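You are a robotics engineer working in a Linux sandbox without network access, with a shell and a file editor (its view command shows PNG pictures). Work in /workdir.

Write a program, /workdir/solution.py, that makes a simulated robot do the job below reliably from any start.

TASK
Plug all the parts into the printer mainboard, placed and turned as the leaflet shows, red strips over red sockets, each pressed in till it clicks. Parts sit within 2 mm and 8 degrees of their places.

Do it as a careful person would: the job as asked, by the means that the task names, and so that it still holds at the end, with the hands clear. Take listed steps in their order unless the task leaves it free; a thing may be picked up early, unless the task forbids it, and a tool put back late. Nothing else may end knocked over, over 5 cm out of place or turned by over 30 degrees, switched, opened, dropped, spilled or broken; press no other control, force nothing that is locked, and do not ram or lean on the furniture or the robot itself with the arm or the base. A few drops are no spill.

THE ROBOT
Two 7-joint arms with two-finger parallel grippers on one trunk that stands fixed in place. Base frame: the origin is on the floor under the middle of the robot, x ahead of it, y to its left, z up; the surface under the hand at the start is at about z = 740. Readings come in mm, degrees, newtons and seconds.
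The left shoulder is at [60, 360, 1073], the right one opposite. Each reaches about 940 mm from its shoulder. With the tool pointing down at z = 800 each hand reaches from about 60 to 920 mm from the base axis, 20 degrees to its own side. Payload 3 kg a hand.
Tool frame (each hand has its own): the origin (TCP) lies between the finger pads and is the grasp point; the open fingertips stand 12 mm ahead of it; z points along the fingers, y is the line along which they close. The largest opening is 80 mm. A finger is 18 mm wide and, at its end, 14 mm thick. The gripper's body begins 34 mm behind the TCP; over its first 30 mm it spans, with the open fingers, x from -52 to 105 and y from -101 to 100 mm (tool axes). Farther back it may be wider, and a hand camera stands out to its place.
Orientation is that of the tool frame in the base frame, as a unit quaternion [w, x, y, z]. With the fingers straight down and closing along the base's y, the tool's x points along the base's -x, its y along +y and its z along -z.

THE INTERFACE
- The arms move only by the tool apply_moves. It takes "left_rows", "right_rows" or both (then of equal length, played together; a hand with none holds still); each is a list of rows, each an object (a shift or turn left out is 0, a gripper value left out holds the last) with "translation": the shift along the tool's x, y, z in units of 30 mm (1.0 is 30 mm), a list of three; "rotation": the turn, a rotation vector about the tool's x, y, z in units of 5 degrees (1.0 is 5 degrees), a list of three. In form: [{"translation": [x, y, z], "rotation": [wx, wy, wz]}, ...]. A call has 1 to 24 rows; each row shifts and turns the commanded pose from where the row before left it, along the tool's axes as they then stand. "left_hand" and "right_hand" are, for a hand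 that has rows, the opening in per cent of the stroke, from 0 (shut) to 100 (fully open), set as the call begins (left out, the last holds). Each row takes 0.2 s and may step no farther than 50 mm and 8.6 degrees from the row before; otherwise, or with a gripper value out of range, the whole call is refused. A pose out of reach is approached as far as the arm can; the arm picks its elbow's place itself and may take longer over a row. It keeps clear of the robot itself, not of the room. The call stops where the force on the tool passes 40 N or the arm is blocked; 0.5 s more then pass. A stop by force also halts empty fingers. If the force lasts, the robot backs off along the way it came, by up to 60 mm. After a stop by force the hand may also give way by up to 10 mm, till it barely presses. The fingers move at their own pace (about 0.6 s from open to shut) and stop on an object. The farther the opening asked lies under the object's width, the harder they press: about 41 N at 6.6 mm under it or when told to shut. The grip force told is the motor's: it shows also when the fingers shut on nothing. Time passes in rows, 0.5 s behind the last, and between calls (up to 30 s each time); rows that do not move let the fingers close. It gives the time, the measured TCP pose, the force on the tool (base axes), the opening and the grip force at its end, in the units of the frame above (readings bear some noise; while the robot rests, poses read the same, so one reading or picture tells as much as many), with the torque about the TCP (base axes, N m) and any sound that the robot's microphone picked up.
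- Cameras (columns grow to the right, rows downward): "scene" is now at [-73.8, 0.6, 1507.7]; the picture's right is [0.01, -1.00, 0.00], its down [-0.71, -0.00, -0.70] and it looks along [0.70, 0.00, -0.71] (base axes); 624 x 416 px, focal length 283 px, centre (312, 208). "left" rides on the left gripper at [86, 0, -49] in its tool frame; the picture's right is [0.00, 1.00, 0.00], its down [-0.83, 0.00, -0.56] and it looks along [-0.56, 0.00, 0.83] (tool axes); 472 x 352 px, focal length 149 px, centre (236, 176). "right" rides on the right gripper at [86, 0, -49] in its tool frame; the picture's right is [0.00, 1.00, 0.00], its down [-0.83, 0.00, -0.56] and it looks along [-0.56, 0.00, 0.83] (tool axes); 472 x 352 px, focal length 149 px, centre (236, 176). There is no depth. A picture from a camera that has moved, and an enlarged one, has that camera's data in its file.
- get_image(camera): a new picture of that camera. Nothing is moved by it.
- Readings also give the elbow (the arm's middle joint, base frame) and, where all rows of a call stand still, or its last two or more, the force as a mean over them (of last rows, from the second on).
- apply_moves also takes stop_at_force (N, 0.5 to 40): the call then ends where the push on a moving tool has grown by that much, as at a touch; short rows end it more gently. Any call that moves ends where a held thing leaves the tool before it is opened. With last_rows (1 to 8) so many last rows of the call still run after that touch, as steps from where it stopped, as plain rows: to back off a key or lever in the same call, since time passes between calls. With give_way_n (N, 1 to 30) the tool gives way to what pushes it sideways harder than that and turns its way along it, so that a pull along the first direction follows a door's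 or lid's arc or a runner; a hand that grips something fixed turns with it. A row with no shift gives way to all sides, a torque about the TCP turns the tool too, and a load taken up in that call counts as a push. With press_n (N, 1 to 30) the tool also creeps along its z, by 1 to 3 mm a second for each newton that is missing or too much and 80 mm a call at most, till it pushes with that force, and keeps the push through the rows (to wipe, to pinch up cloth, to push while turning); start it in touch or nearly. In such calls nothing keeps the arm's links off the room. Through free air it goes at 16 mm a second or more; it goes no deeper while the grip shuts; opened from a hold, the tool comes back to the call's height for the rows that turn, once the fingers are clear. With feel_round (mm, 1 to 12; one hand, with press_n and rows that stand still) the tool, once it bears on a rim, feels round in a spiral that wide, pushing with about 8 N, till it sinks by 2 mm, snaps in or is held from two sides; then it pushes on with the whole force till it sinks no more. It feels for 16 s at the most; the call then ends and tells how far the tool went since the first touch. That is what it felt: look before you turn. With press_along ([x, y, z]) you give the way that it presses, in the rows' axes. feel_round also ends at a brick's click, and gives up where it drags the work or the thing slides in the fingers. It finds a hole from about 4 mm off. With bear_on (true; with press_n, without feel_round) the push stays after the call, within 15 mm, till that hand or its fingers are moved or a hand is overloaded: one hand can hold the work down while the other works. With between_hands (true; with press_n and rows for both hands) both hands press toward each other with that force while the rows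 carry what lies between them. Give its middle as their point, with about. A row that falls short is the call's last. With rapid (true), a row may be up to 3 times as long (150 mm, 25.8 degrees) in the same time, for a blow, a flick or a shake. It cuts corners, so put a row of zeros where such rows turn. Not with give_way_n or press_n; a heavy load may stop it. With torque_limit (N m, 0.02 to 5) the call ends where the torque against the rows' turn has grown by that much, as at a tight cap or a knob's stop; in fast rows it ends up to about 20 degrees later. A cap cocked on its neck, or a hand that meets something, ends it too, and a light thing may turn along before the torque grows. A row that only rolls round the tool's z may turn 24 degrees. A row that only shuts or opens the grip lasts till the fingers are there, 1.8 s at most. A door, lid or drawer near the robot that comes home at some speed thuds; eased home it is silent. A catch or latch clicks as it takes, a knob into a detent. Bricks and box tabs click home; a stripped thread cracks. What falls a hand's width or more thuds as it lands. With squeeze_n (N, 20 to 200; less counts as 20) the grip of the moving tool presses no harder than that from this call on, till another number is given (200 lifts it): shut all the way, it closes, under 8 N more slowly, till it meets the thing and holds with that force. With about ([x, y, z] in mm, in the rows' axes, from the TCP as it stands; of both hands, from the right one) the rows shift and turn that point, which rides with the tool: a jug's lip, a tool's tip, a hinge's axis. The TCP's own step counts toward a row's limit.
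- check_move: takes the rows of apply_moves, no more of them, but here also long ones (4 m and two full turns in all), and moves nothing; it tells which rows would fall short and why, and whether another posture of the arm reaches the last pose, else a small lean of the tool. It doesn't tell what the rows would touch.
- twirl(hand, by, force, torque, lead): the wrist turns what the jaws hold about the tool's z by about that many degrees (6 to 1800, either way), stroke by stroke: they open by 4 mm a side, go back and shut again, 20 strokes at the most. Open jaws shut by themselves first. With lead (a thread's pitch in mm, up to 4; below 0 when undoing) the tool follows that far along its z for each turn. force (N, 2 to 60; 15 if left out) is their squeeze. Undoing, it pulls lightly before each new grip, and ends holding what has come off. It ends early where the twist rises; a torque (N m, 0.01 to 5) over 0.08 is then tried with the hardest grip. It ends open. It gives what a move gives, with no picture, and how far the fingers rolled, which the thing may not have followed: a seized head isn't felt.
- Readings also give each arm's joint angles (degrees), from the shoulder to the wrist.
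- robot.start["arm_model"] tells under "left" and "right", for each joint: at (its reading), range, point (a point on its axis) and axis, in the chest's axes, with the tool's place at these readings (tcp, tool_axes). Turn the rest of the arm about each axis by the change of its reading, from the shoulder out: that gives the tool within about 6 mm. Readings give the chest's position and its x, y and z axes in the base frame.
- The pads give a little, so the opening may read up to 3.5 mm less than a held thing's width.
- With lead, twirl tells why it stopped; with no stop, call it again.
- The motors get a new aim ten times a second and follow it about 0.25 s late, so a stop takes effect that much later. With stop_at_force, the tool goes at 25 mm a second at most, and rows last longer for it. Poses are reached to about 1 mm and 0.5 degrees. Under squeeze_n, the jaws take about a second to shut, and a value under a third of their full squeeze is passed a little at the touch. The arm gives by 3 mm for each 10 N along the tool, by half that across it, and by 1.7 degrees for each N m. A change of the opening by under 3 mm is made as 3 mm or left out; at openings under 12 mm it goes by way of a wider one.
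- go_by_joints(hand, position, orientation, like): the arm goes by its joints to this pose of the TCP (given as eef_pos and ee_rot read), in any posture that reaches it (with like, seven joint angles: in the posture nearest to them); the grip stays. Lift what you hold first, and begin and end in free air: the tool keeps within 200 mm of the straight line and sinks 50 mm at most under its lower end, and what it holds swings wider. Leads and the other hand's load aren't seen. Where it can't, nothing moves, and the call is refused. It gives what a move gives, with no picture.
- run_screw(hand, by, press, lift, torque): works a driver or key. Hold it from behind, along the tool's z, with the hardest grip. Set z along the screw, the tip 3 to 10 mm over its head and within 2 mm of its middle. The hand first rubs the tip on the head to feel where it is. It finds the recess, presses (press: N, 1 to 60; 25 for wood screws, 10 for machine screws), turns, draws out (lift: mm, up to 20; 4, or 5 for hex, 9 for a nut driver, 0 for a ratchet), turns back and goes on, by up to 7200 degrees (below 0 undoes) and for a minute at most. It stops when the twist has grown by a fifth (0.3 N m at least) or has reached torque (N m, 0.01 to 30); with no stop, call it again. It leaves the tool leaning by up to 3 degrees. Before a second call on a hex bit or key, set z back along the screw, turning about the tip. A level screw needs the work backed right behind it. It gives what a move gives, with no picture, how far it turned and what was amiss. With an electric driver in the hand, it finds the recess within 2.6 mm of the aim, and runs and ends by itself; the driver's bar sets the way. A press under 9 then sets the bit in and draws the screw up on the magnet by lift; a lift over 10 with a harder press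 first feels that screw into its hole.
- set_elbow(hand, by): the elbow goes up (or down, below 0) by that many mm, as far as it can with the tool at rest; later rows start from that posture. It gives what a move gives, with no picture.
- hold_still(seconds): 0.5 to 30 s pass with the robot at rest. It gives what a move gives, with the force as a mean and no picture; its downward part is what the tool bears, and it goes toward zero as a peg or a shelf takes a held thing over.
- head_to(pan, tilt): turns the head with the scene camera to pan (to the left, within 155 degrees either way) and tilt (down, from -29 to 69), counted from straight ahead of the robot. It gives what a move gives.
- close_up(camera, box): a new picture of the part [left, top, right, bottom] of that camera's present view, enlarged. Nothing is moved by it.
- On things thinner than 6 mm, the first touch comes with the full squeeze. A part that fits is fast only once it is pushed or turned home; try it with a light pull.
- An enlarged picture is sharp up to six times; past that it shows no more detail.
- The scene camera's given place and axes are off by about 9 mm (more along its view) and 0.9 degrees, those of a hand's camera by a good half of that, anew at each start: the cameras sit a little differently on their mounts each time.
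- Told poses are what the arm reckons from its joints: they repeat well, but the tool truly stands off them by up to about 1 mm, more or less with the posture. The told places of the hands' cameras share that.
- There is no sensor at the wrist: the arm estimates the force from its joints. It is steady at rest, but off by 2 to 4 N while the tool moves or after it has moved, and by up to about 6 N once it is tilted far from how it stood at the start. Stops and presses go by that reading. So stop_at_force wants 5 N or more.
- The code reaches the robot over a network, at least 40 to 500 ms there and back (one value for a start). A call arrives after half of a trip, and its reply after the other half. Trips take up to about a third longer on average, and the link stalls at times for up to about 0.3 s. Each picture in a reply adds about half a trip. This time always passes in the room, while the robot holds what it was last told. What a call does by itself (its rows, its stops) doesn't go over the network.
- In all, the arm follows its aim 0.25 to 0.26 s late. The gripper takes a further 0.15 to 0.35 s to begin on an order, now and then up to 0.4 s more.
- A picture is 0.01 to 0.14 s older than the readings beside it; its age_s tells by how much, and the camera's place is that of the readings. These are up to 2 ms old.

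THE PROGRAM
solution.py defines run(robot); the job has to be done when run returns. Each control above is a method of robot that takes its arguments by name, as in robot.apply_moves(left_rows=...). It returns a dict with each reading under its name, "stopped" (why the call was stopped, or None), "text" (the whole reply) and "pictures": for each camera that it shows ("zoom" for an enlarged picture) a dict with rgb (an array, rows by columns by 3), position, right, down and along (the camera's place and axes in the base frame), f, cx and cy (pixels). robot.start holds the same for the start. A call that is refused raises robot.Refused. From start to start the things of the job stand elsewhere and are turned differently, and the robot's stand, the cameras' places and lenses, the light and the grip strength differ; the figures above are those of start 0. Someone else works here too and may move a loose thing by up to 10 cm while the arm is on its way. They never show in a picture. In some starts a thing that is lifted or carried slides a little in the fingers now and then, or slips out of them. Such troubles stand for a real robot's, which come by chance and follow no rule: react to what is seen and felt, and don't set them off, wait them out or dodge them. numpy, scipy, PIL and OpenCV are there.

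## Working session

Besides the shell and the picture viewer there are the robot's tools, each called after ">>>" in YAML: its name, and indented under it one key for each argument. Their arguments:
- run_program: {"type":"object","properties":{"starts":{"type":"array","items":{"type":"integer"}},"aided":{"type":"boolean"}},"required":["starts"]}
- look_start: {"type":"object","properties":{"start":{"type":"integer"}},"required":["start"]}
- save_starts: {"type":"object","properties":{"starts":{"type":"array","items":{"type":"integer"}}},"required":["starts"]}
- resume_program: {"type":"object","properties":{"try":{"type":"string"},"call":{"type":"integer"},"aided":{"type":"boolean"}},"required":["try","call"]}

Start 0 reads:
time: 0.0
left_eef_pos: [565.9, 290.1, 1079.2]
left_ee_rot: [0.0, 0.0, 1.0, 0.0]
left_wrist_force: [0.0, 0.0, 0.0]
left_wrist_torque: [0.0, 0.0, 0.0]
left_grip_width: 80.0
left_grasp_force: 0.0
left_joint angles: [4.7, -6.6, 3.2, 125.0, 0.4, 61.6, 7.6]
left_elbow: [105.0, 352.0, 1396.0]
right_eef_pos: [595.5, -174.9, 1023.2]
right_ee_rot: [0.001, 0.0, 1.0, 0.0]
right_wrist_force: [0.0, 0.0, 0.0]
right_wrist_torque: [0.0, 0.0, 0.0]
right_grip_width: 80.0
right_grasp_force: 0.0
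right_joint angles: [13.5, 5.9, 5.7, 118.5, -0.7, 55.5, 19.5]
right_elbow: [169.0, -325.2, 1379.0]
chest position: [-0.0, 0.3, 1072.9]
chest axes: [[1.0, 0.0004, 0.0], [-0.0004, 1.0, 0.0], [0.0, 0.0, 1.0]]
head pan, tilt: [0.3, 45.2]
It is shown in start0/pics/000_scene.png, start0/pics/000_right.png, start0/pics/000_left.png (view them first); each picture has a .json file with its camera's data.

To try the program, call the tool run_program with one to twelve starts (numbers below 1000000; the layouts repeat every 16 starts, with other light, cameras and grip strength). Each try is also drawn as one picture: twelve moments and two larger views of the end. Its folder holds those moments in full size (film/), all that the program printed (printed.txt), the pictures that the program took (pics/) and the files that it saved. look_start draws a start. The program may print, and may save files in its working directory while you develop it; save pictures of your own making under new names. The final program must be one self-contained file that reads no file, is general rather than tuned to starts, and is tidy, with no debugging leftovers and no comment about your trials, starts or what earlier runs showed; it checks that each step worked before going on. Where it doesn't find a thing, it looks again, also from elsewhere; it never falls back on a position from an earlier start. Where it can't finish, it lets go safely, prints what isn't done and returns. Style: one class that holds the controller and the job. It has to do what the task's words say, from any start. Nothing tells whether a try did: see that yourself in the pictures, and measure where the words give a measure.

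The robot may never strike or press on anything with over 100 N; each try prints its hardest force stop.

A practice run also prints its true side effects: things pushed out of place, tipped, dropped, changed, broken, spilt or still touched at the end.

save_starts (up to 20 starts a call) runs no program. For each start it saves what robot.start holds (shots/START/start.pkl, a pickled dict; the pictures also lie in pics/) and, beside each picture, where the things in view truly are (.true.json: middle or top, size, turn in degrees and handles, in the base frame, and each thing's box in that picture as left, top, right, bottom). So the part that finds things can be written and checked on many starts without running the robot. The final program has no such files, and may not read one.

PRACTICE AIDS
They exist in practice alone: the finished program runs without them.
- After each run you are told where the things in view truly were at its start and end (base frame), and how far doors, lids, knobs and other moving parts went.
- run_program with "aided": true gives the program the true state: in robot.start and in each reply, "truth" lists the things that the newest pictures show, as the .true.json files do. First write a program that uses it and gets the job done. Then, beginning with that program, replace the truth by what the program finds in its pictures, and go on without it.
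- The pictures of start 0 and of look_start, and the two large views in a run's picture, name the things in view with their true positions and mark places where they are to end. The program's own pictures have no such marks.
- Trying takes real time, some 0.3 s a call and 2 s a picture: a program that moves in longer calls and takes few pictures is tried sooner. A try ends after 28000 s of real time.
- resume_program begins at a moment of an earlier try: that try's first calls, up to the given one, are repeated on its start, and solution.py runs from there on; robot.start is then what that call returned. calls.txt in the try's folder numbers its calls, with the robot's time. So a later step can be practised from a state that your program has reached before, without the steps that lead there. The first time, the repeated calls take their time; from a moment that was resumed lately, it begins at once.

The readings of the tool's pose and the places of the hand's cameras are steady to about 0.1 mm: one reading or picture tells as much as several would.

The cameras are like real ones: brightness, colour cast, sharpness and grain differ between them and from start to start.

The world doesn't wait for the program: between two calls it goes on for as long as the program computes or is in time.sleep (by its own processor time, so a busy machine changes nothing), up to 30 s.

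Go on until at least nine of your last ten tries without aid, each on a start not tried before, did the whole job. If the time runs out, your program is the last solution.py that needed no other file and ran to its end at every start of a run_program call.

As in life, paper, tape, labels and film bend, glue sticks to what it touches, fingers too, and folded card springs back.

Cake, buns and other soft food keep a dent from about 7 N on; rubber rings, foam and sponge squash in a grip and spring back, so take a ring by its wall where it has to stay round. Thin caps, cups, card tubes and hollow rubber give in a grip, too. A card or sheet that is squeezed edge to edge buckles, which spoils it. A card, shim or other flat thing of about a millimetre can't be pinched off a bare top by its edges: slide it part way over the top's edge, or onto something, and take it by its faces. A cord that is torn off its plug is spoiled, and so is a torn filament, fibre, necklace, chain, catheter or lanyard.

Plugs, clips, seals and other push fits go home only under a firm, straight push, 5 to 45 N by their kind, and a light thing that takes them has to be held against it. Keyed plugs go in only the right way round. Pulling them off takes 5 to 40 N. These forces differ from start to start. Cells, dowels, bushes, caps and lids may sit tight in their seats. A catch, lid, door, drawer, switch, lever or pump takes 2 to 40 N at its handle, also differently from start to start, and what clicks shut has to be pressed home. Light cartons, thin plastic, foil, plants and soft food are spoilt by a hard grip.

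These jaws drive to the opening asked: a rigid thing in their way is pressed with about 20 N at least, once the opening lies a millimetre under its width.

```bash
cd /workdir; ls -laR . | head -50; cat start0/pics/*.json; nproc; free -g; python3 -c "import sys, cv2, numpy, scipy; print(sys.version, cv2.__version__, numpy.__version__, scipy.__version__)"; pip list 2>/dev/null
```

```text
.:
total 16
drwxr-xr-x  4 agent agent 4096 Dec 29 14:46 .
drwxr-xr-x 22 root  root  4096 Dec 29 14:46 ..
drwxr-xr-x  2 agent agent 4096 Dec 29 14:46 pics
drwxr-xr-x  3 agent agent 4096 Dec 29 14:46 start0

./pics:
total 8
drwxr-xr-x 2 agent agent 4096 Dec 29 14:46 .
drwxr-xr-x 4 agent agent 4096 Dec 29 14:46 ..

./start0:
total 12
drwxr-xr-x 3 agent agent 4096 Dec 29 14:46 .
drwxr-xr-x 4 agent agent 4096 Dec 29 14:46 ..
drwxr-xr-x 2 agent agent 4096 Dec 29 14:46 pics

./start0/pics:
total 1000
drwxr-xr-x 2 agent agent   4096 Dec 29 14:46 .
drwxr-xr-x 3 agent agent   4096 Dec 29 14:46 ..
-rw-r--r-- 1 agent agent    194 Jan  1  1970 000_left.json
-rw-r--r-- 1 agent agent 288042 Jan  1  1970 000_left.png
-rw-r--r-- 1 agent agent    194 Jan  1  1970 000_right.json
-rw-r--r-- 1 agent agent 294521 Jan  1  1970 000_right.png
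-rw-r--r-- 1 agent agent    191 Jan  1  1970 000_scene.json
-rw-r--r-- 1 agent agent 415973 Jan  1  1970 000_scene.png
{"position": [480.0, 290.1, 1128.7], "right": [-0.0001, 1.0, 0.0016], "down": [0.8275, -0.0008, 0.5614], "along": [0.5614, 0.0015, -0.8275], "f": 149.2, "cx": 236.0, "cy": 176.0, "age_s": 0.096}{"position": [509.8, -174.2, 1071.1], "right": [-0.0002, 1.0, 0.0011], "down": [0.8264, -0.0005, 0.5632], "along": [0.5632, 0.001, -0.8264], "f": 149.2, "cx": 236.0, "cy": 176.0, "age_s": 0.073}{"position": [-73.8, 0.6, 1507.7], "right": [0.0064, -1.0, 0.0], "down": [-0.7094, -0.0045, -0.7048], "along": [0.7048, 0.0045, -0.7094], "f": 282.8, "cx": 312.0, "cy": 208.0, "age_s": 0.099}2
               total        used        free      shared  buff/cache   available
Mem:               3           0           3           0           0           3
Swap:              0           0           0
3.13.15 (main, Aug  5 2026, 12:25:43) [GCC 15.3.0] 4.12.0 2.3.5 1.16.1
```

View /workdir/start0/pics/000_scene.png

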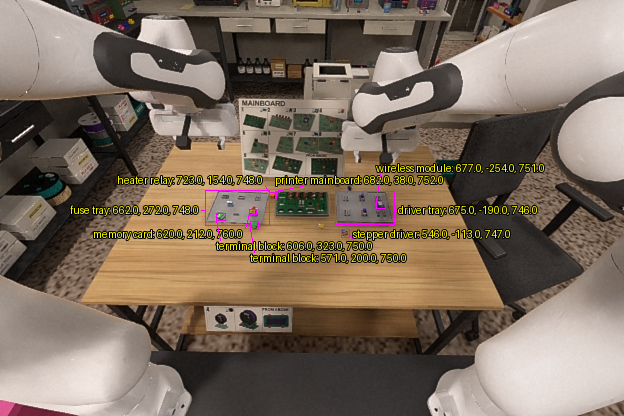

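View /workdir/start0/pics/000_right.png

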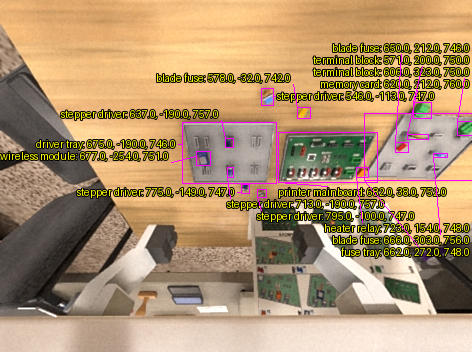

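View /workdir/start0/pics/000_left.png

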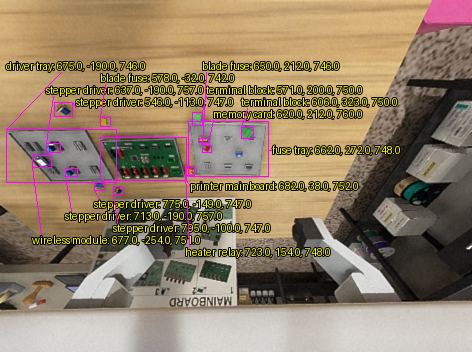

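>>> save_starts:
  starts: [0,1,2,3,4,5,6,7,8,9,10,11,12,13,14,15]

```text
shots/0: start.pkl, pics/000_scene.true.json, pics/000_right.true.json, pics/000_left.true.json
shots/1: start.pkl, pics/000_scene.true.json, pics/000_right.true.json, pics/000_left.true.json
shots/2: start.pkl, pics/000_scene.true.json, pics/000_right.true.json, pics/000_left.true.json
shots/3: start.pkl, pics/000_scene.true.json, pics/000_right.true.json, pics/000_left.true.json
shots/4: start.pkl, pics/000_scene.true.json, pics/000_right.true.json, pics/000_left.true.json
shots/5: start.pkl, pics/000_scene.true.json, pics/000_right.true.json, pics/000_left.true.json
shots/6: start.pkl, pics/000_scene.true.json, pics/000_right.true.json, pics/000_left.true.json
shots/7: start.pkl, pics/000_scene.true.json, pics/000_right.true.json, pics/000_left.true.json
shots/8: start.pkl, pics/000_scene.true.json, pics/000_right.true.json, pics/000_left.true.json
shots/9: start.pkl, pics/000_scene.true.json, pics/000_right.true.json, pics/000_left.true.json
shots/10: start.pkl, pics/000_scene.true.json, pics/000_right.true.json, pics/000_left.true.json
shots/11: start.pkl, pics/000_scene.true.json, pics/000_right.true.json, pics/000_left.true.json
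shots/12: start.pkl, pics/000_scene.true.json, pics/000_right.true.json, pics/000_left.true.json
shots/13: start.pkl, pics/000_scene.true.json, pics/000_right.true.json, pics/000_left.true.json
shots/14: start.pkl, pics/000_scene.true.json, pics/000_right.true.json, pics/000_left.true.json
shots/15: start.pkl, pics/000_scene.true.json, pics/000_right.true.json, pics/000_left.true.json
```

>>> look_start:
  start: 1

```text
time: 0.0
left_eef_pos: [643.5, 268.1, 1079.7]
left_ee_rot: [0.0, -0.001, 1.0, 0.0]
left_wrist_force: [0.0, 0.0, 0.0]
left_wrist_torque: [0.0, 0.0, 0.0]
left_grip_width: 80.0
left_grasp_force: 0.1
left_joint angles: [4.8, 7.1, 4.3, 108.3, -0.6, 64.6, 9.4]
left_elbow: [179.0, 344.0, 1377.0]
right_eef_pos: [644.8, -194.6, 1062.5]
right_ee_rot: [0.0, -0.001, 1.0, 0.0]
right_wrist_force: [0.0, 0.0, 0.0]
right_wrist_torque: [0.0, 0.0, 0.0]
right_grip_width: 80.0
right_grasp_force: 0.0
right_joint angles: [11.7, 10.7, 4.4, 106.0, -0.9, 63.4, 16.3]
right_elbow: [195.0, -325.9, 1368.2]
chest position: [0.0, 0.2, 1072.9]
chest axes: [[1.0, 0.0004, 0.0], [-0.0004, 1.0, 0.0], [0.0, 0.0, 1.0]]
head pan, tilt: [9.4, 49.0]
pictures: runs/002_start1/pics/000_scene.png, runs/002_start1/pics/000_right.png, runs/002_start1/pics/000_left.png
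```

```bash
cd /workdir; ls shots/0 shots/0/pics; python3 -c "
import json,pickle
for c in ['scene','left','right']:
    print(c); 
    d=json.load(open(f'shots/0/pics/000_{c}.true.json'))
    print(type(d))
    for t in (d if isinstance(d,list) else d.items()): print(t)
s=pickle.load(open('shots/0/start.pkl','rb'))
for k,v in s.items():
    if k!='pictures': print(k, v)
print({k:{a:(b if a!='rgb' else b.shape) for a,b in v.items()} for k,v in s['pictures'].items()})
"
```

```text
shots/0:
pics
start.pkl

shots/0/pics:
000_left.json
000_left.png
000_left.true.json
000_right.json
000_right.png
000_right.true.json
000_scene.json
000_scene.png
000_scene.true.json
scene
<class 'dict'>
('time_s', 0.0)
('things', [{'name': 'printer mainboard', 'centre': [682.0, 38.0, 752.0], 'size': [196.0, 126.0, 24.0], 'yaw': -89.0, 'tilt': 0, 'foot_top_z': [740.0, 764.0], 'box': [275, 191, 329, 217]}, {'name': 'stepper driver', 'centre': [775.0, -149.0, 747.0], 'size': [16.0, 20.0, 22.0], 'yaw': 168.0, 'tilt': 105, 'foot_top_z': [737.0, 758.0]}, {'name': 'stepper driver', 'centre': [713.0, -190.0, 757.0], 'size': [16.0, 20.0, 22.0], 'yaw': 90.0, 'tilt': 0, 'foot_top_z': [746.0, 768.0]}, {'name': 'stepper driver', 'centre': [795.0, -100.0, 747.0], 'size': [16.0, 20.0, 22.0], 'yaw': 29.0, 'tilt': 105, 'foot_top_z': [737.0, 758.0]}, {'name': 'stepper driver', 'centre': [546.0, -113.0, 747.0], 'size': [16.0, 20.0, 22.0], 'yaw': 28.0, 'tilt': 105, 'foot_top_z': [737.0, 758.0], 'box': [341, 229, 349, 237]}, {'name': 'stepper driver', 'centre': [637.0, -190.0, 757.0], 'size': [16.0, 20.0, 22.0], 'yaw': -90.0, 'tilt': 0, 'foot_top_z': [746.0, 768.0]}, {'name': 'wireless module', 'centre': [677.0, -254.0, 751.0], 'size': [26.0, 34.0, 13.0], 'yaw': 99.0, 'tilt': 0, 'foot_top_z': [744.0, 757.0], 'box':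 [376, 201, 385, 208]}, {'name': 'heater relay', 'centre': [723.0, 154.0, 748.0], 'size': [16.0, 20.0, 22.0], 'yaw': -102.0, 'tilt': 90, 'foot_top_z': [740.0, 755.0], 'box': [269, 192, 276, 199]}, {'name': 'memory card', 'centre': [620.0, 212.0, 760.0], 'size': [24.0, 2.0, 32.0], 'yaw': -92.0, 'tilt': 0, 'foot_top_z': [744.0, 776.0], 'box': [249, 209, 256, 214]}, {'name': 'terminal block', 'centre': [606.0, 323.0, 750.0], 'size': [20.0, 13.0, 24.0], 'yaw': 151.0, 'tilt': 90, 'foot_top_z': [744.0, 757.0], 'box': [216, 213, 225, 220]}, {'name': 'terminal block', 'centre': [571.0, 200.0, 750.0], 'size': [20.0, 13.0, 24.0], 'yaw': -107.0, 'tilt': 110, 'foot_top_z': [740.0, 761.0], 'box': [250, 221, 258, 229]}, {'name': 'blade fuse', 'centre': [578.0, -32.0, 742.0], 'size': [19.0, 6.0, 19.0], 'yaw': -20.0, 'tilt': 87, 'foot_top_z': [739.0, 746.0]}, {'name': 'blade fuse', 'centre': [666.0, 303.0, 756.0], 'size': [19.0, 6.0, 19.0], 'yaw': -93.0, 'tilt': 0, 'foot_top_z': [746.0, 765.0]}, {'name': 'blade fuse', 'centre': [650.0, 212.0, 746.0], 'size': [19.0, 6.0, 19.0], 'yaw': 152.0, 'tilt': 87, 'foot_top_z': [743.0, 750.0]}, {'name': 'driver tray', 'centre': [675.0, -190.0, 746.0], 'size': [200.0, 160.0, 12.0], 'yaw': -90.0, 'tilt': 0, 'foot_top_z': [740.0, 752.0], 'box': [335, 191, 394, 224]}, {'name': 'fuse tray', 'centre': [662.0, 272.0, 748.0], 'size': [200.0, 160.0, 16.0], 'yaw': -92.0, 'tilt': 0, 'foot_top_z': [740.0, 756.0], 'box': [205, 190, 269, 225]}])
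left
<class 'dict'>
('time_s', 0.0)
('things', [{'name': 'printer mainboard', 'centre': [682.0, 38.0, 752.0], 'size': [196.0, 126.0, 24.0], 'yaw': -89.0, 'tilt': 0, 'foot_top_z': [740.0, 764.0], 'box': [100, 137, 186, 180]}, {'name': 'stepper driver', 'centre': [775.0, -149.0, 747.0], 'size': [16.0, 20.0, 22.0], 'yaw': 168.0, 'tilt': 105, 'foot_top_z': [737.0, 758.0], 'box': [94, 182, 104, 190]}, {'name': 'stepper driver', 'centre': [713.0, -190.0, 757.0], 'size': [16.0, 20.0, 22.0], 'yaw': 90.0, 'tilt': 0, 'foot_top_z': [746.0, 768.0], 'box': [65, 168, 77, 176]}, {'name': 'stepper driver', 'centre': [795.0, -100.0, 747.0], 'size': [16.0, 20.0, 22.0], 'yaw': 29.0, 'tilt': 105, 'foot_top_z': [737.0, 758.0], 'box': [113, 186, 122, 194]}, {'name': 'stepper driver', 'centre': [546.0, -113.0, 747.0], 'size': [16.0, 20.0, 22.0], 'yaw': 28.0, 'tilt': 105, 'foot_top_z': [737.0, 758.0], 'box': [54, 102, 72, 116]}, {'name': 'stepper driver', 'centre': [637.0, -190.0, 757.0], 'size': [16.0, 20.0, 22.0], 'yaw': -90.0, 'tilt': 0, 'foot_top_z': [746.0, 768.0], 'box': [46, 143, 60, 152]}, {'name': 'wireless module', 'centre': [677.0, -254.0, 751.0], 'size': [26.0, 34.0, 13.0], 'yaw': 99.0, 'tilt': 0, 'foot_top_z': [744.0, 757.0], 'box': [32, 155, 51, 167]}, {'name': 'heater relay', 'centre': [723.0, 154.0, 748.0], 'size': [16.0, 20.0, 22.0], 'yaw': -102.0, 'tilt': 90, 'foot_top_z': [740.0, 755.0], 'box': [185, 166, 194, 175]}, {'name': 'memory card', 'centre': [620.0, 212.0, 760.0], 'size': [24.0, 2.0, 32.0], 'yaw': -92.0, 'tilt': 0, 'foot_top_z': [744.0, 776.0], 'box': [198, 138, 209, 142]}, {'name': 'terminal block', 'centre': [606.0, 323.0, 750.0], 'size': [20.0, 13.0, 24.0], 'yaw': 151.0, 'tilt': 90, 'foot_top_z': [744.0, 757.0], 'box': [241, 127, 253, 138]}, {'name': 'terminal block',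 'centre': [571.0, 200.0, 750.0], 'size': [20.0, 13.0, 24.0], 'yaw': -107.0, 'tilt': 110, 'foot_top_z': [740.0, 761.0], 'box': [192, 112, 202, 125]}, {'name': 'blade fuse', 'centre': [578.0, -32.0, 742.0], 'size': [19.0, 6.0, 19.0], 'yaw': -20.0, 'tilt': 87, 'foot_top_z': [739.0, 746.0], 'box': [100, 117, 110, 126]}, {'name': 'blade fuse', 'centre': [666.0, 303.0, 756.0], 'size': [19.0, 6.0, 19.0], 'yaw': -93.0, 'tilt': 0, 'foot_top_z': [746.0, 765.0]}, {'name': 'blade fuse', 'centre': [650.0, 212.0, 746.0], 'size': [19.0, 6.0, 19.0], 'yaw': 152.0, 'tilt': 87, 'foot_top_z': [743.0, 750.0], 'box': [202, 145, 211, 152]}, {'name': 'driver tray', 'centre': [675.0, -190.0, 746.0], 'size': [200.0, 160.0, 12.0], 'yaw': -90.0, 'tilt': 0, 'foot_top_z': [740.0, 752.0], 'box': [6, 129, 116, 182]}, {'name': 'fuse tray', 'centre': [662.0, 272.0, 748.0], 'size': [200.0, 160.0, 16.0], 'yaw': -92.0, 'tilt': 0, 'foot_top_z': [740.0, 756.0], 'box': [188, 121, 268, 176]}])
right
<class 'dict'>
('time_s', 0.0)
('things', [{'name': 'printer mainboard', 'centre': [682.0, 38.0, 752.0], 'size': [196.0, 126.0, 24.0], 'yaw': -89.0, 'tilt': 0, 'foot_top_z': [740.0, 764.0], 'box': [278, 132, 377, 182]}, {'name': 'stepper driver', 'centre': [775.0, -149.0, 747.0], 'size': [16.0, 20.0, 22.0], 'yaw': 168.0, 'tilt': 105, 'foot_top_z': [737.0, 758.0], 'box': [241, 184, 249, 193]}, {'name': 'stepper driver', 'centre': [713.0, -190.0, 757.0], 'size': [16.0, 20.0, 22.0], 'yaw': 90.0, 'tilt': 0, 'foot_top_z': [746.0, 768.0], 'box': [227, 167, 233, 177]}, {'name': 'stepper driver', 'centre': [795.0, -100.0, 747.0], 'size': [16.0, 20.0, 22.0], 'yaw': 29.0, 'tilt': 105, 'foot_top_z': [737.0, 758.0], 'box': [257, 189, 266, 197]}, {'name': 'stepper driver', 'centre': [546.0, -113.0, 747.0], 'size': [16.0, 20.0,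 22.0], 'yaw': 28.0, 'tilt': 105, 'foot_top_z': [737.0, 758.0], 'box': [261, 88, 273, 105]}, {'name': 'stepper driver', 'centre': [637.0, -190.0, 757.0], 'size': [16.0, 20.0, 22.0], 'yaw': -90.0, 'tilt': 0, 'foot_top_z': [746.0, 768.0], 'box': [225, 138, 233, 147]}, {'name': 'wireless module', 'centre': [677.0, -254.0, 751.0], 'size': [26.0, 34.0, 13.0], 'yaw': 99.0, 'tilt': 0, 'foot_top_z': [744.0, 757.0], 'box': [196, 151, 210, 165]}, {'name': 'heater relay', 'centre': [723.0, 154.0, 748.0], 'size': [16.0, 20.0, 22.0], 'yaw': -102.0, 'tilt': 90, 'foot_top_z': [740.0, 755.0], 'box': [356, 167, 368, 177]}, {'name': 'memory card', 'centre': [620.0, 212.0, 760.0], 'size': [24.0, 2.0, 32.0], 'yaw': -92.0, 'tilt': 0, 'foot_top_z': [744.0, 776.0], 'box': [407, 134, 428, 139]}, {'name': 'terminal block', 'centre': [606.0, 323.0, 750.0], 'size': [20.0, 13.0, 24.0], 'yaw': 151.0, 'tilt': 90, 'foot_top_z': [744.0, 757.0], 'box': [457, 121, 472, 135]}, {'name': 'terminal block', 'centre': [571.0, 200.0, 750.0], 'size': [20.0, 13.0, 24.0], 'yaw': -107.0, 'tilt': 110, 'foot_top_z': [740.0, 761.0], 'box': [413, 102, 431, 118]}, {'name': 'blade fuse', 'centre': [578.0, -32.0, 742.0], 'size': [19.0, 6.0, 19.0], 'yaw': -20.0, 'tilt': 87, 'foot_top_z': [739.0, 746.0], 'box': [297, 107, 310, 118]}, {'name': 'blade fuse', 'centre': [666.0, 303.0, 756.0], 'size': [19.0, 6.0, 19.0], 'yaw': -93.0, 'tilt': 0, 'foot_top_z': [746.0, 765.0], 'box': [433, 153, 447, 157]}, {'name': 'blade fuse', 'centre': [650.0, 212.0, 746.0], 'size': [19.0, 6.0, 19.0], 'yaw': 152.0, 'tilt': 87, 'foot_top_z': [743.0, 750.0], 'box': [395, 142, 408, 152]}, {'name': 'driver tray', 'centre': [675.0, -190.0, 746.0], 'size': [200.0, 160.0, 12.0], 'yaw': -90.0, 'tilt': 0, 'foot_top_z': [740.0, 752.0], 'box': [182, 122, 276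, 183]}, {'name': 'fuse tray', 'centre': [662.0, 272.0, 748.0], 'size': [200.0, 160.0, 16.0], 'yaw': -92.0, 'tilt': 0, 'foot_top_z': [740.0, 756.0], 'box': [364, 113, 472, 180]}])
stopped None
text time: 0.0
left_eef_pos: [565.9, 290.1, 1079.2]
left_ee_rot: [0.0, 0.0, 1.0, 0.0]
left_wrist_force: [0.0, 0.0, 0.0]
left_wrist_torque: [0.0, 0.0, 0.0]
left_grip_width: 80.0
left_grasp_force: 0.0
left_joint angles: [4.7, -6.6, 3.2, 125.0, 0.4, 61.6, 7.6]
left_elbow: [105.0, 352.0, 1396.0]
right_eef_pos: [595.5, -174.9, 1023.2]
right_ee_rot: [0.001, 0.0, 1.0, 0.0]
right_wrist_force: [0.0, 0.0, 0.0]
right_wrist_torque: [0.0, 0.0, 0.0]
right_grip_width: 80.0
right_grasp_force: 0.0
right_joint angles: [13.5, 5.9, 5.7, 118.5, -0.7, 55.5, 19.5]
right_elbow: [169.0, -325.2, 1379.0]
chest position: [-0.0, 0.3, 1072.9]
chest axes: [[1.0, 0.0004, 0.0], [-0.0004, 1.0, 0.0], [0.0, 0.0, 1.0]]
head pan, tilt: [0.3, 45.2]
time 0.0
left_eef_pos [565.9, 290.1, 1079.2]
left_ee_rot [0.0, 0.0, 1.0, 0.0]
left_wrist_force [0.0, 0.0, 0.0]
left_wrist_torque [0.0, 0.0, 0.0]
left_grip_width 80.0
left_grasp_force 0.0
left_joint angles [4.7, -6.6, 3.2, 125.0, 0.4, 61.6, 7.6]
left_elbow [105.0, 352.0, 1396.0]
right_eef_pos [595.5, -174.9, 1023.2]
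right_ee_rot [0.001, 0.0, 1.0, 0.0]
right_wrist_force [0.0, 0.0, 0.0]
right_wrist_torque [0.0, 0.0, 0.0]
right_grip_width 80.0
right_grasp_force 0.0
right_joint angles [13.5, 5.9, 5.7, 118.5, -0.7, 55.5, 19.5]
right_elbow [169.0, -325.2, 1379.0]
chest position [-0.0, 0.3, 1072.9]
chest axes [[1.0, 0.0004, 0.0], [-0.0004, 1.0, 0.0], [0.0, 0.0, 1.0]]
head pan, tilt [0.3, 45.2]
arm_model {'left': {'at': [4.67, -6.56, 3.17, 124.95, 0.37, 61.64, 7.65], 'range': [[-164.0, 164.0], [-99.0, 99.0], [-164.0, 164.0], [6.0, 174.0], [-164.0, 164.0], [-33.0, 179.0], [-209.0, 119.0]], 'point': [[60.0, 360.0, 0.0], [60.0, 360.0, 0.0], [24.0, 362.9, 313.9], [105.2, 351.7, 323.3], [478.8, 301.2, 213.2], [478.8, 301.2, 213.2], [566.0, 289.5, 106.2]], 'axis': [[0.0, 0.0, -1.0], [0.0814, 0.9967, 0.0], [0.1138, -0.0093, -0.9935], [0.136, 0.9907, 0.0063], [-0.8718, 0.1166, 0.4757], [0.1329, 0.9911, 0.0006], [0.0007, -0.0007, 1.0]], 'slides': [False, False, False, False, False, False, False], 'tcp': [565.9, 289.6, 6.2], 'tool_axes': [[-1.0, -0.0001, 0.0007], [-0.0001, 1.0, 0.0007], [-0.0007, 0.0007, -1.0]]}, 'right': {'at': [13.52, 5.92, 5.65, 118.51, -0.7, 55.5, 19.55], 'range': [[-164.0, 164.0], [-99.0, 99.0], [-164.0, 164.0], [6.0, 174.0], [-164.0, 164.0], [-33.0, 179.0], [-209.0, 119.0]], 'point': [[60.0, -360.0, 0.0], [60.0, -360.0, 0.0], [91.7, -352.4, 314.3], [169.2, -325.4, 305.8], [512.0, -204.8, 156.9], [512.0, -204.8, 156.9], [595.1, -175.3, 50.1]], 'axis': [[0.0, 0.0, 1.0], [-0.2338, 0.9723, 0.0], [0.1003, 0.0241, 0.9947], [-0.3279, 0.9447, 0.0102], [0.7775, 0.276, -0.565], [-0.3344, 0.9424, 0.0001], [0.0015, 0.0007, -1.0]], 'slides': [False, False, False, False, False, False, False], 'tcp': [595.3, -175.2, -49.9], 'tool_axes': [[-1.0, 0.0001, -0.0015], [0.0001, 1.0, 0.0007], [0.0015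, 0.0007, -1.0]]}}
{'scene': {'position': array([-7.3800e+01,  6.0000e-01,  1.5077e+03]), 'right': array([ 0.0064, -1.    ,  0.    ]), 'down': array([-0.7094, -0.0045, -0.7048]), 'along': array([ 0.7048,  0.0045, -0.7094]), 'f': 282.8, 'cx': 312.0, 'cy': 208.0, 'age_s': 0.099, 'rgb': (416, 624, 3)}, 'right': {'position': array([ 509.8, -174.2, 1071.1]), 'right': array([-2.0e-04,  1.0e+00,  1.1e-03]), 'down': array([ 8.264e-01, -5.000e-04,  5.632e-01]), 'along': array([ 0.5632,  0.001 , -0.8264]), 'f': 149.2, 'cx': 236.0, 'cy': 176.0, 'age_s': 0.073, 'rgb': (352, 472, 3)}, 'left': {'position': array([ 480. ,  290.1, 1128.7]), 'right': array([-1.0e-04,  1.0e+00,  1.6e-03]), 'down': array([ 8.275e-01, -8.000e-04,  5.614e-01]), 'along': array([ 0.5614,  0.0015, -0.8275]), 'f': 149.2, 'cx': 236.0, 'cy': 176.0, 'age_s': 0.096, 'rgb': (352, 472, 3)}}
```

View /workdir/runs/002_start1/pics/000_scene.png

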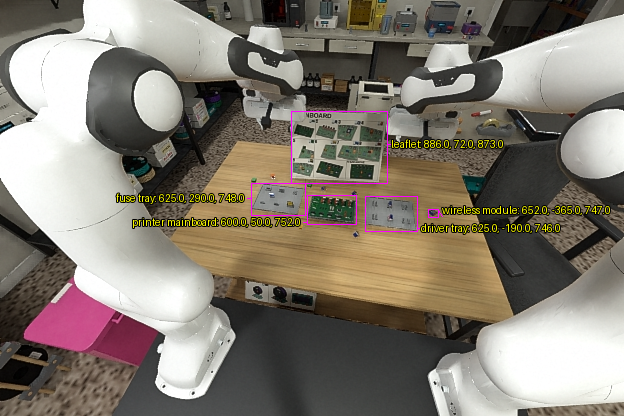

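```bash
cd /workdir; cat > lst.py <<'E'
import json,pickle,sys
for s in range(16):
    seen={}
    for c in ['scene','left','right']:
        d=json.load(open(f'shots/{s}/pics/000_{c}.true.json'))
        for t in d['things']:
            seen[(t['name'],tuple(t['centre']))]=t
    st=pickle.load(open(f'shots/{s}/start.pkl','rb'))
    print('--',s,st['left_eef_pos'],st['right_eef_pos'],st['chest position'],st['head pan, tilt'],[st['pictures'][c]['f'] for c in ['scene','left','right']])
    for k in sorted(seen):
        t=seen[k]
        print('  ',t['name'][:9],[int(x) for x in t['centre']],int(t['yaw']),t['tilt'],[int(x) for x in t['foot_top_z']], {a:b for a,b in t.items() if a not in('name','centre','size','yaw','tilt','foot_top_z','box')} or '', t['size'] if t['name']=='leaflet' else '')
E
python3 lst.py
```

```text
-- 0 [565.9, 290.1, 1079.2] [595.5, -174.9, 1023.2] [-0.0, 0.3, 1072.9] [0.3, 45.2] [282.8, 149.2, 149.2]
   blade fus [578, -32, 742] -20 87 [739, 746]  
   blade fus [650, 212, 746] 152 87 [743, 750]  
   blade fus [666, 303, 756] -93 0 [746, 765]  
   driver tr [675, -190, 746] -90 0 [740, 752]  
   fuse tray [662, 272, 748] -92 0 [740, 756]  
   heater re [723, 154, 748] -102 90 [740, 755]  
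   memory ca [620, 212, 760] -92 0 [744, 776]  
   printer m [682, 38, 752] -89 0 [740, 764]  
   stepper d [546, -113, 747] 28 105 [737, 758]  
   stepper d [637, -190, 757] -90 0 [746, 768]  
   stepper d [713, -190, 757] 90 0 [746, 768]  
   stepper d [775, -149, 747] 168 105 [737, 758]  
   stepper d [795, -100, 747] 29 105 [737, 758]  
   terminal  [571, 200, 750] -107 110 [740, 761]  
   terminal  [606, 323, 750] 151 90 [744, 757]  
   wireless  [677, -254, 751] 99 0 [744, 757]  
-- 1 [643.5, 268.1, 1079.7] [644.8, -194.6, 1062.5] [0.0, 0.2, 1072.9] [9.4, 49.0] [240.7, 149.2, 149.2]
   blade fus [465, 477, 742] 3 87 [739, 746]  
   blade fus [487, 158, 742] 174 87 [739, 746]  
   driver tr [625, -190, 746] -90 0 [740, 752]  
   fuse tray [625, 290, 748] -90 0 [740, 756]  
   heater re [759, 357, 748] -156 90 [740, 755]  
   leaflet [886, 72, 873] -84 0 [740, 1005]  [420.0, 193.0, 265.0]
   memory ca [585, 228, 760] -90 0 [744, 776]  
   printer m [600, 50, 752] -90 0 [740, 764]  
   stepper d [486, -58, 747] 129 105 [737, 758]  
   stepper d [587, -190, 757] -90 0 [746, 768]  
   stepper d [663, -190, 757] 90 0 [746, 768]  
   stepper d [712, -37, 747] 125 105 [737, 758]  
   stepper d [721, 103, 747] 90 105 [737, 758]  
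   terminal  [721, 439, 746] -87 90 [740, 753]  
   terminal  [735, 172, 746] -101 90 [740, 753]  
   wireless  [652, -365, 747] 40 0 [740, 753]  
-- 2 [520.4, 303.1, 985.0] [629.0, -283.9, 990.8] [-0.1, 0.1, 1072.9] [-4.8, 48.6] [324.2, 149.2, 149.2]
   blade fus [638, 277, 756] -83 0 [746, 765]  
   blade fus [723, 109, 742] 39 87 [739, 746]  
   driver tr [625, -240, 746] -90 0 [740, 752]  
   fuse tray [640, 246, 748] -83 0 [740, 756]  
   heater re [574, 229, 753] 16 99 [744, 763]  
   leaflet [870, -17, 873] -92 0 [740, 1005]  [420.0, 193.0, 265.0]
   memory ca [608, 179, 760] -83 0 [744, 776]  
   printer m [578, 3, 752] -97 0 [740, 764]  
   stepper d [386, -245, 747] 175 105 [737, 758]  
   stepper d [461, -220, 747] 71 105 [737, 758]  
   stepper d [587, -240, 757] -90 0 [746, 768]  
   stepper d [663, -240, 757] 90 0 [746, 768]  
   stepper d [813, -305, 747] -142 105 [737, 758]  
   terminal  [707, 224, 752] -124 96 [744, 759]  
   terminal  [880, 227, 746] -57 90 [740, 753]  
   wireless  [728, -119, 747] 15 0 [740, 753]  
-- 3 [604.5, 352.3, 1053.8] [569.3, -246.9, 1087.3] [-0.0, 0.0, 1073.0] [5.2, 48.7] [321.6, 149.2, 149.2]
   blade fus [456, -73, 742] 122 87 [739, 746]  
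   blade fus [621, 311, 756] -92 0 [746, 765]  
   driver tr [625, -190, 746] -90 0 [740, 752]  
   fuse tray [618, 280, 748] -92 0 [740, 756]  
   heater re [724, 397, 748] 173 90 [740, 755]  
   leaflet [861, 71, 873] -94 0 [740, 1005]  [420.0, 193.0, 265.0]
   memory ca [576, 219, 760] -92 0 [744, 776]  
   printer m [614, 61, 752] -88 0 [740, 764]  
   stepper d [480, -145, 747] -45 105 [737, 758]  
   stepper d [587, -190, 757] -90 0 [746, 768]  
   stepper d [663, -190, 757] 90 0 [746, 768]  
   stepper d [718, -49, 747] 25 105 [737, 758]  
   stepper d [805, -173, 747] 116 105 [737, 758]  
   terminal  [429, 298, 746] -154 90 [740, 753]  
   terminal  [471, 242, 746] 115 90 [740, 753]  
   wireless  [751, -285, 747] -5 0 [740, 753]  
-- 4 [495.5, 275.7, 1080.0] [643.4, -225.3, 984.6] [0.0, -0.1, 1073.0] [1.1, 45.6] [248.6, 149.2, 149.2]
   blade fus [489, 175, 742] 148 87 [739, 746]  
   blade fus [755, 131, 742] 33 87 [739, 746]  
   driver tr [675, -190, 746] -90 0 [740, 752]  
   fuse tray [675, 290, 748] -90 0 [740, 756]  
   heater re [778, 43, 748] -58 90 [740, 755]  
   leaflet [918, 23, 873] -91 0 [740, 1005]  [420.0, 193.0, 265.0]
   memory ca [635, 228, 760] -90 0 [744, 776]  
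   printer m [629, 40, 752] -100 0 [740, 764]  
   stepper d [637, -190, 757] -90 0 [746, 768]  
   stepper d [665, -106, 752] -113 83 [743, 761]  
   stepper d [677, -336, 747] -105 105 [737, 758]  
   stepper d [713, -190, 757] 90 0 [746, 768]  
   stepper d [844, -265, 747] -128 105 [737, 758]  
   terminal  [504, 270, 746] -66 90 [740, 753]  
   terminal  [860, 312, 746] 77 90 [740, 753]  
   wireless  [579, -280, 747] -175 0 [740, 753]  
-- 5 [539.2, 243.9, 1034.6] [587.0, -263.2, 1005.0] [0.0, -0.1, 1073.0] [-4.7, 44.5] [241.3, 149.2, 149.2]
   blade fus [773, 181, 746] -94 87 [743, 750]  
   blade fus [777, 271, 756] -90 0 [746, 765]  
   driver tr [775, -240, 746] -90 0 [740, 752]  
   fuse tray [775, 240, 748] -90 0 [740, 756]  
   heater re [863, 229, 752] -2 114 [740, 763]  
   memory ca [735, 178, 760] -90 0 [744, 776]  
   printer m [716, 16, 752] -99 0 [740, 764]  
   stepper d [725, -122, 747] 70 105 [737, 758]  
   stepper d [737, -240, 757] -90 0 [746, 768]  
   stepper d [787, -374, 747] -65 105 [737, 758]  
   stepper d [813, -240, 757] 90 0 [746, 768]  
   stepper d [834, 3, 747] 111 105 [737, 758]  
   terminal  [644, 156, 746] 89 90 [740, 753]  
   terminal  [908, 367, 746] -95 90 [740, 753]  
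   wireless  [803, -280, 751] -4 0 [744, 757]  
-- 6 [495.6, 244.3, 1011.5] [547.4, -191.2, 1065.6] [-0.0, -0.0, 1072.8] [-3.9, 50.6] [242.0, 149.2, 149.2]
   blade fus [466, 161, 742] 77 87 [739, 746]  
   blade fus [484, 233, 742] -91 87 [739, 746]  
   blade fus [677, 321, 756] -90 0 [746, 765]  
   driver tr [675, -190, 746] -90 0 [740, 752]  
   fuse tray [675, 290, 748] -90 0 [740, 756]  
   heater re [661, 164, 748] -5 90 [740, 755]  
   memory ca [635, 228, 760] -90 0 [744, 776]  
   printer m [632, 38, 752] -89 0 [740, 764]  
   stepper d [484, -197, 747] 173 105 [737, 758]  
   stepper d [637, -190, 757] -90 0 [746, 768]  
   stepper d [683, -268, 751] 23 105 [741, 762]  
   stepper d [713, -190, 757] 90 0 [746, 768]  
   stepper d [811, -313, 747] -88 105 [737, 758]  
   terminal  [734, 477, 746] -13 90 [740, 753]  
   terminal  [913, 316, 746] -119 90 [740, 753]  
   wireless  [432, 35, 747] -176 0 [740, 753]  
-- 7 [550.5, 319.0, 1036.9] [596.7, -198.5, 1049.1] [-0.1, 0.0, 1072.9] [2.5, 48.4] [274.3, 149.2, 149.2]
   blade fus [627, 321, 756] -90 0 [746, 765]  
   blade fus [688, 188, 750] -36 115 [740, 760]  
   blade fus [729, 142, 742] -105 87 [739, 746]  
   driver tr [625, -190, 746] -90 0 [740, 752]  
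   fuse tray [625, 290, 748] -90 0 [740, 756]  
   heater re [748, 273, 748] 118 90 [740, 755]  
   memory ca [585, 228, 760] -90 0 [744, 776]  
   printer m [601, 28, 752] -86 0 [740, 764]  
   stepper d [479, -15, 747] -30 105 [737, 758]  
   stepper d [587, -190, 757] -90 0 [746, 768]  
   stepper d [600, -105, 751] 8 105 [741, 762]  
   stepper d [663, -190, 757] 90 0 [746, 768]  
   stepper d [732, -11, 747] 95 105 [737, 758]  
   terminal  [616, 366, 750] -109 90 [744, 757]  
   terminal  [685, 322, 750] -56 90 [744, 757]  
   wireless  [482, -178, 747] 130 0 [740, 753]  
-- 8 [486.6, 214.4, 1083.0] [601.1, -307.0, 1025.8] [-0.0, -0.0, 1073.1] [3.9, 48.9] [280.6, 149.2, 149.2]
   blade fus [565, 283, 742] -90 87 [739, 746]  
   blade fus [750, 53, 742] -56 87 [739, 746]  
   driver tr [675, -240, 746] -90 0 [740, 752]  
   fuse tray [675, 240, 748] -90 0 [740, 756]  
   heater re [741, 300, 753] 161 99 [744, 763]  
   memory ca [635, 178, 760] -90 0 [744, 776]  
   printer m [642, -3, 752] -91 0 [740, 764]  
   stepper d [526, -344, 747] 151 105 [737, 758]  
   stepper d [611, -281, 752] -43 83 [743, 761]  
   stepper d [637, -240, 757] -90 0 [746, 768]  
   stepper d [713, -240, 757] 90 0 [746, 768]  
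   stepper d [813, -314, 747] -119 105 [737, 758]  
   terminal  [574, 393, 746] 43 90 [740, 753]  
   terminal  [827, 338, 746] -134 90 [740, 753]  
   wireless  [668, -414, 747] 56 0 [740, 753]  
-- 9 [552.4, 194.6, 1077.7] [596.8, -168.7, 1055.3] [-0.1, 0.1, 1073.1] [1.5, 47.5] [296.0, 149.2, 149.2]
   blade fus [533, 391, 742] 144 87 [739, 746]  
   blade fus [627, 271, 756] -90 0 [746, 765]  
   blade fus [736, 144, 742] 33 87 [739, 746]  
   driver tr [624, -242, 746] -92 0 [740, 752]  
   fuse tray [625, 240, 748] -90 0 [740, 756]  
   heater re [674, 275, 752] 63 90 [744, 759]  
   memory ca [585, 178, 760] -90 0 [744, 776]  
   printer m [596, -11, 752] -81 0 [740, 764]  
   stepper d [424, 44, 747] -131 105 [737, 758]  
   stepper d [586, -240, 757] -92 0 [746, 768]  
   stepper d [662, -243, 757] 88 0 [746, 768]  
   stepper d [704, -398, 747] 163 105 [737, 758]  
   stepper d [708, -56, 747] 128 105 [737, 758]  
   terminal  [411, 184, 746] -147 90 [740, 753]  
   terminal  [777, 252, 746] 124 90 [740, 753]  
   wireless  [873, -265, 747] -83 0 [740, 753]  
-- 10 [554.8, 403.2, 1001.5] [565.1, -168.9, 1085.0] [-0.0, -0.1, 1073.0] [8.2, 44.8] [267.9, 149.2, 149.2]
   blade fus [530, 416, 742] 151 87 [739, 746]  
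   blade fus [618, 411, 742] -143 87 [739, 746]  
   blade fus [727, 321, 756] -90 0 [746, 765]  
   driver tr [725, -190, 746] -90 0 [740, 752]  
   fuse tray [725, 290, 748] -90 0 [740, 756]  
   heater re [778, 260, 752] -100 90 [744, 759]  
   memory ca [685, 228, 760] -90 0 [744, 776]  
   printer m [698, 42, 752] -94 0 [740, 764]  
   stepper d [583, -66, 747] -121 105 [737, 758]  
   stepper d [687, -190, 757] -90 0 [746, 768]  
   stepper d [727, -246, 751] -69 105 [741, 762]  
   stepper d [763, -190, 757] 90 0 [746, 768]  
   stepper d [824, 118, 747] 170 105 [737, 758]  
   terminal  [716, 362, 750] -83 90 [744, 757]  
   terminal  [727, 463, 746] 4 90 [740, 753]  
   wireless  [804, -42, 747] -109 0 [740, 753]  
-- 11 [465.9, 298.8, 1027.5] [674.9, -131.7, 1058.5] [-0.1, -0.1, 1073.3] [8.1, 48.1] [240.8, 149.2, 149.2]
   blade fus [727, 371, 756] -90 0 [746, 765]  
   blade fus [730, 223, 742] -25 87 [739, 746]  
   blade fus [821, 252, 742] 89 87 [739, 746]  
   driver tr [725, -140, 746] -90 0 [740, 752]  
   fuse tray [725, 340, 748] -90 0 [740, 756]  
   heater re [813, 59, 748] 73 90 [740, 755]  
   memory ca [685, 278, 760] -90 0 [744, 776]  
   printer m [696, 76, 752] -87 0 [740, 764]  
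   stepper d [523, -178, 747] -143 105 [737, 758]  
   stepper d [540, 18, 747] 172 105 [737, 758]  
   stepper d [687, -140, 757] -90 0 [746, 768]  
   stepper d [763, -140, 757] 90 0 [746, 768]  
   stepper d [790, -60, 751] 1 105 [741, 762]  
   terminal  [564, 439, 746] -148 90 [740, 753]  
   terminal  [597, 295, 746] 42 90 [740, 753]  
   wireless  [804, -264, 747] 149 0 [740, 753]  
-- 12 [497.0, 432.2, 1061.9] [668.2, -42.7, 1041.2] [0.2, -0.0, 1073.1] [15.6, 48.0] [268.6, 149.2, 149.2]
   blade fus [677, 421, 756] -90 0 [746, 765]  
   blade fus [748, 295, 751] -136 90 [748, 754]  
   driver tr [675, -90, 746] -90 0 [740, 752]  
   fuse tray [675, 390, 748] -90 0 [740, 756]  
   heater re [522, 485, 748] -142 90 [740, 755]  
   leaflet [910, 169, 873] -99 0 [740, 1005]  [420.0, 193.0, 265.0]
   memory ca [635, 328, 760] -90 0 [744, 776]  
   printer m [619, 164, 752] -91 0 [740, 764]  
   stepper d [490, 10, 747] -151 105 [737, 758]  
   stepper d [637, -90, 757] -90 0 [746, 768]  
   stepper d [713, -90, 757] 90 0 [746, 768]  
   stepper d [822, -152, 747] 73 105 [737, 758]  
   stepper d [873, -82, 747] 163 105 [737, 758]  
   terminal  [538, 376, 746] 64 90 [740, 753]  
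   terminal  [565, 499, 746] -89 90 [740, 753]  
   wireless  [560, -64, 747] -148 0 [740, 753]  
-- 13 [605.5, 287.3, 984.4] [485.3, -218.2, 1006.0] [0.0, -0.2, 1073.1] [2.0, 48.4] [240.0, 149.2, 149.2]
   blade fus [566, 337, 751] 176 90 [748, 754]  
   blade fus [631, 270, 756] -94 0 [746, 765]  
   driver tr [625, -240, 746] -90 0 [740, 752]  
   fuse tray [627, 239, 748] -94 0 [740, 756]  
   heater re [561, 132, 748] -25 90 [740, 755]  
   leaflet [889, 9, 873] -79 0 [740, 1005]  [420.0, 193.0, 265.0]
   memory ca [583, 180, 760] -94 0 [744, 776]  
   printer m [600, 0, 752] -90 0 [740, 764]  
   stepper d [466, -61, 747] 65 105 [737, 758]  
   stepper d [587, -240, 757] -90 0 [746, 768]  
   stepper d [663, -240, 757] 90 0 [746, 768]  
   stepper d [694, -110, 747] -124 105 [737, 758]  
   stepper d [731, -307, 747] 96 105 [737, 758]  
   terminal  [606, 125, 746] -86 90 [740, 753]  
   terminal  [722, 242, 750] 43 106 [740, 759]  
   wireless  [545, -330, 749] 20 10 [740, 757]  
-- 14 [572.0, 308.9, 986.2] [634.5, -248.8, 1033.8] [0.1, 0.0, 1072.9] [5.4, 49.3] [289.1, 149.2, 149.2]
   blade fus [627, 321, 756] -90 0 [746, 765]  
   blade fus [643, 488, 742] 34 87 [739, 746]  
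   blade fus [810, 335, 742] 24 87 [739, 746]  
   driver tr [625, -190, 746] -90 0 [740, 752]  
   fuse tray [625, 290, 748] -90 0 [740, 756]  
   heater re [462, 188, 748] -106 90 [740, 755]  
   memory ca [585, 228, 760] -90 0 [744, 776]  
   printer m [600, 50, 752] -90 0 [740, 764]  
   stepper d [583, -342, 747] 29 105 [737, 758]  
   stepper d [587, -190, 757] -90 0 [746, 768]  
   stepper d [663, -190, 757] 90 0 [746, 768]  
   stepper d [729, 100, 747] -152 105 [737, 758]  
   stepper d [789, -188, 747] 98 105 [737, 758]  
   terminal  [612, 174, 746] 86 90 [740, 753]  
   terminal  [623, 245, 750] -54 90 [744, 757]  
   wireless  [475, -51, 747] 102 0 [740, 753]  
-- 15 [626.8, 234.4, 1031.4] [471.2, -234.8, 1038.8] [-0.0, -0.0, 1073.0] [6.9, 49.4] [276.5, 149.2, 149.2]
   blade fus [543, 169, 751] -171 109 [744, 757]  
   blade fus [605, 289, 756] -94 0 [746, 765]  
   blade fus [683, 131, 742] 58 87 [739, 746]  
   fuse tray [601, 259, 748] -94 0 [740, 756]  
   heater re [539, 264, 752] -81 90 [744, 759]  
   leaflet [823, 59, 873] -90 0 [740, 1005]  [420.0, 193.0, 265.0]
   memory ca [557, 200, 760] -94 0 [744, 776]  
   printer m [571, 33, 752] -90 0 [740, 764]  
   stepper d [362, -28, 747] -113 105 [737, 758]  
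   stepper d [587, -190, 757] -90 0 [746, 768]  
   stepper d [663, -190, 757] 90 0 [746, 768]  
   stepper d [706, -339, 747] 27 105 [737, 758]  
   stepper d [763, -201, 747] -120 105 [737, 758]  
   terminal  [687, 440, 746] -106 90 [740, 753]  
   terminal  [831, 339, 746] 87 90 [740, 753]  
   wireless  [508, -296, 747] 8 0 [740, 753]  
```

```bash
cd /workdir; mkdir -p dev; cat > dev/base.py <<'E'
import numpy as np, cv2, pickle
from scipy.spatial.transform import Rotation as Rot
def q2R(q): return Rot.from_quat([q[1],q[2],q[3],q[0]]).as_matrix()
def R2q(R):
    q=Rot.from_matrix(R).as_quat(); return [q[3],q[0],q[1],q[2]]
DOWN=np.array([[-1.,0,0],[0,1,0],[0,0,-1]])
def Rz(d): return Rot.from_euler('z',d,degrees=True).as_matrix()
def Ry(d): return Rot.from_euler('y',d,degrees=True).as_matrix()
def Rx(d): return Rot.from_euler('x',d,degrees=True).as_matrix()
class B:
    def __init__(s,robot):
        s.r=robot; s.last=robot.start; s.n=0
    def pose(s,h): return np.array(s.last[h+'_eef_pos']),q2R(s.last[h+'_ee_rot'])
    def rows(s,p0,R0,p1,R1,step=45,ang=8):
        rv=Rot.from_matrix(R0.T@R1).as_rotvec(degrees=True)
        n=int(max(1,np.ceil(np.linalg.norm(p1-p0)/step),np.ceil(np.linalg.norm(rv)/ang)))
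        out=[];R=R0
        for i in range(n):
            out.append({'translation':list(R.T@(p1-p0)/n/30),'rotation':list(rv/n/5)})
            R=R@Rot.from_rotvec(rv/n,degrees=True).as_matrix()
        return out
    def go(s,h,p,R,step=45,ang=8,**k):
        p0,R0=s.pose(h)
        rows=s.rows(p0,R0,np.array(p,float),R,step,ang)
        while rows:
            s.last=s.r.apply_moves(**{h+'_rows':rows[:24]},**k); rows=rows[24:]
            if s.last['stopped']: print('stopped',s.last['stopped']); break
        p1,R1=s.pose(h)
        print(h,'err',np.round(p1-p,2),np.round(Rot.from_matrix(R1@R.T).as_rotvec(degrees=True),2),s.last['time'], list(s.last.get('pictures',{})))
    def zoom(s,cam,box,name):
        o=s.r.close_up(camera=cam,box=box); p=o['pictures']['zoom']
        print(name,p['rgb'].shape,p['f'],p['cx'],p['cy'],o.get('time'))
        return p
E
cat dev/base.py > solution.py; cat >> solution.py <<'E'
def run(robot):
    b=B(robot)
    o=robot.close_up(camera='scene',box=[285,105,395,185]); print(o['text']); print(o.keys())
    o=robot.close_up(camera='scene',box=[250,170,420,240]); print(o['text'])
    # right hand looks at the leaflet
    b.go('left',[560,400,1080],DOWN)
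    print(b.last['text'])
    b.go('right',[680,60,1000],Ry(-30)@DOWN)
    print(b.last['text'])
    o=robot.get_image(camera='right'); print(o['text'])
    for box in ([100,60,372,260],[236,60,372,160],[100,60,236,160],[236,140,372,240],[100,140,236,240]):
        b.zoom('right',box,'l')
    b.go('right',[600,50,850],Ry(25)@DOWN)
    o=robot.get_image(camera='right')
    for box in ([100,60,372,260],[236,100,372,200],[100,100,236,200]):
        b.zoom('right',box,'l')
E
```

```text
(no output)
```

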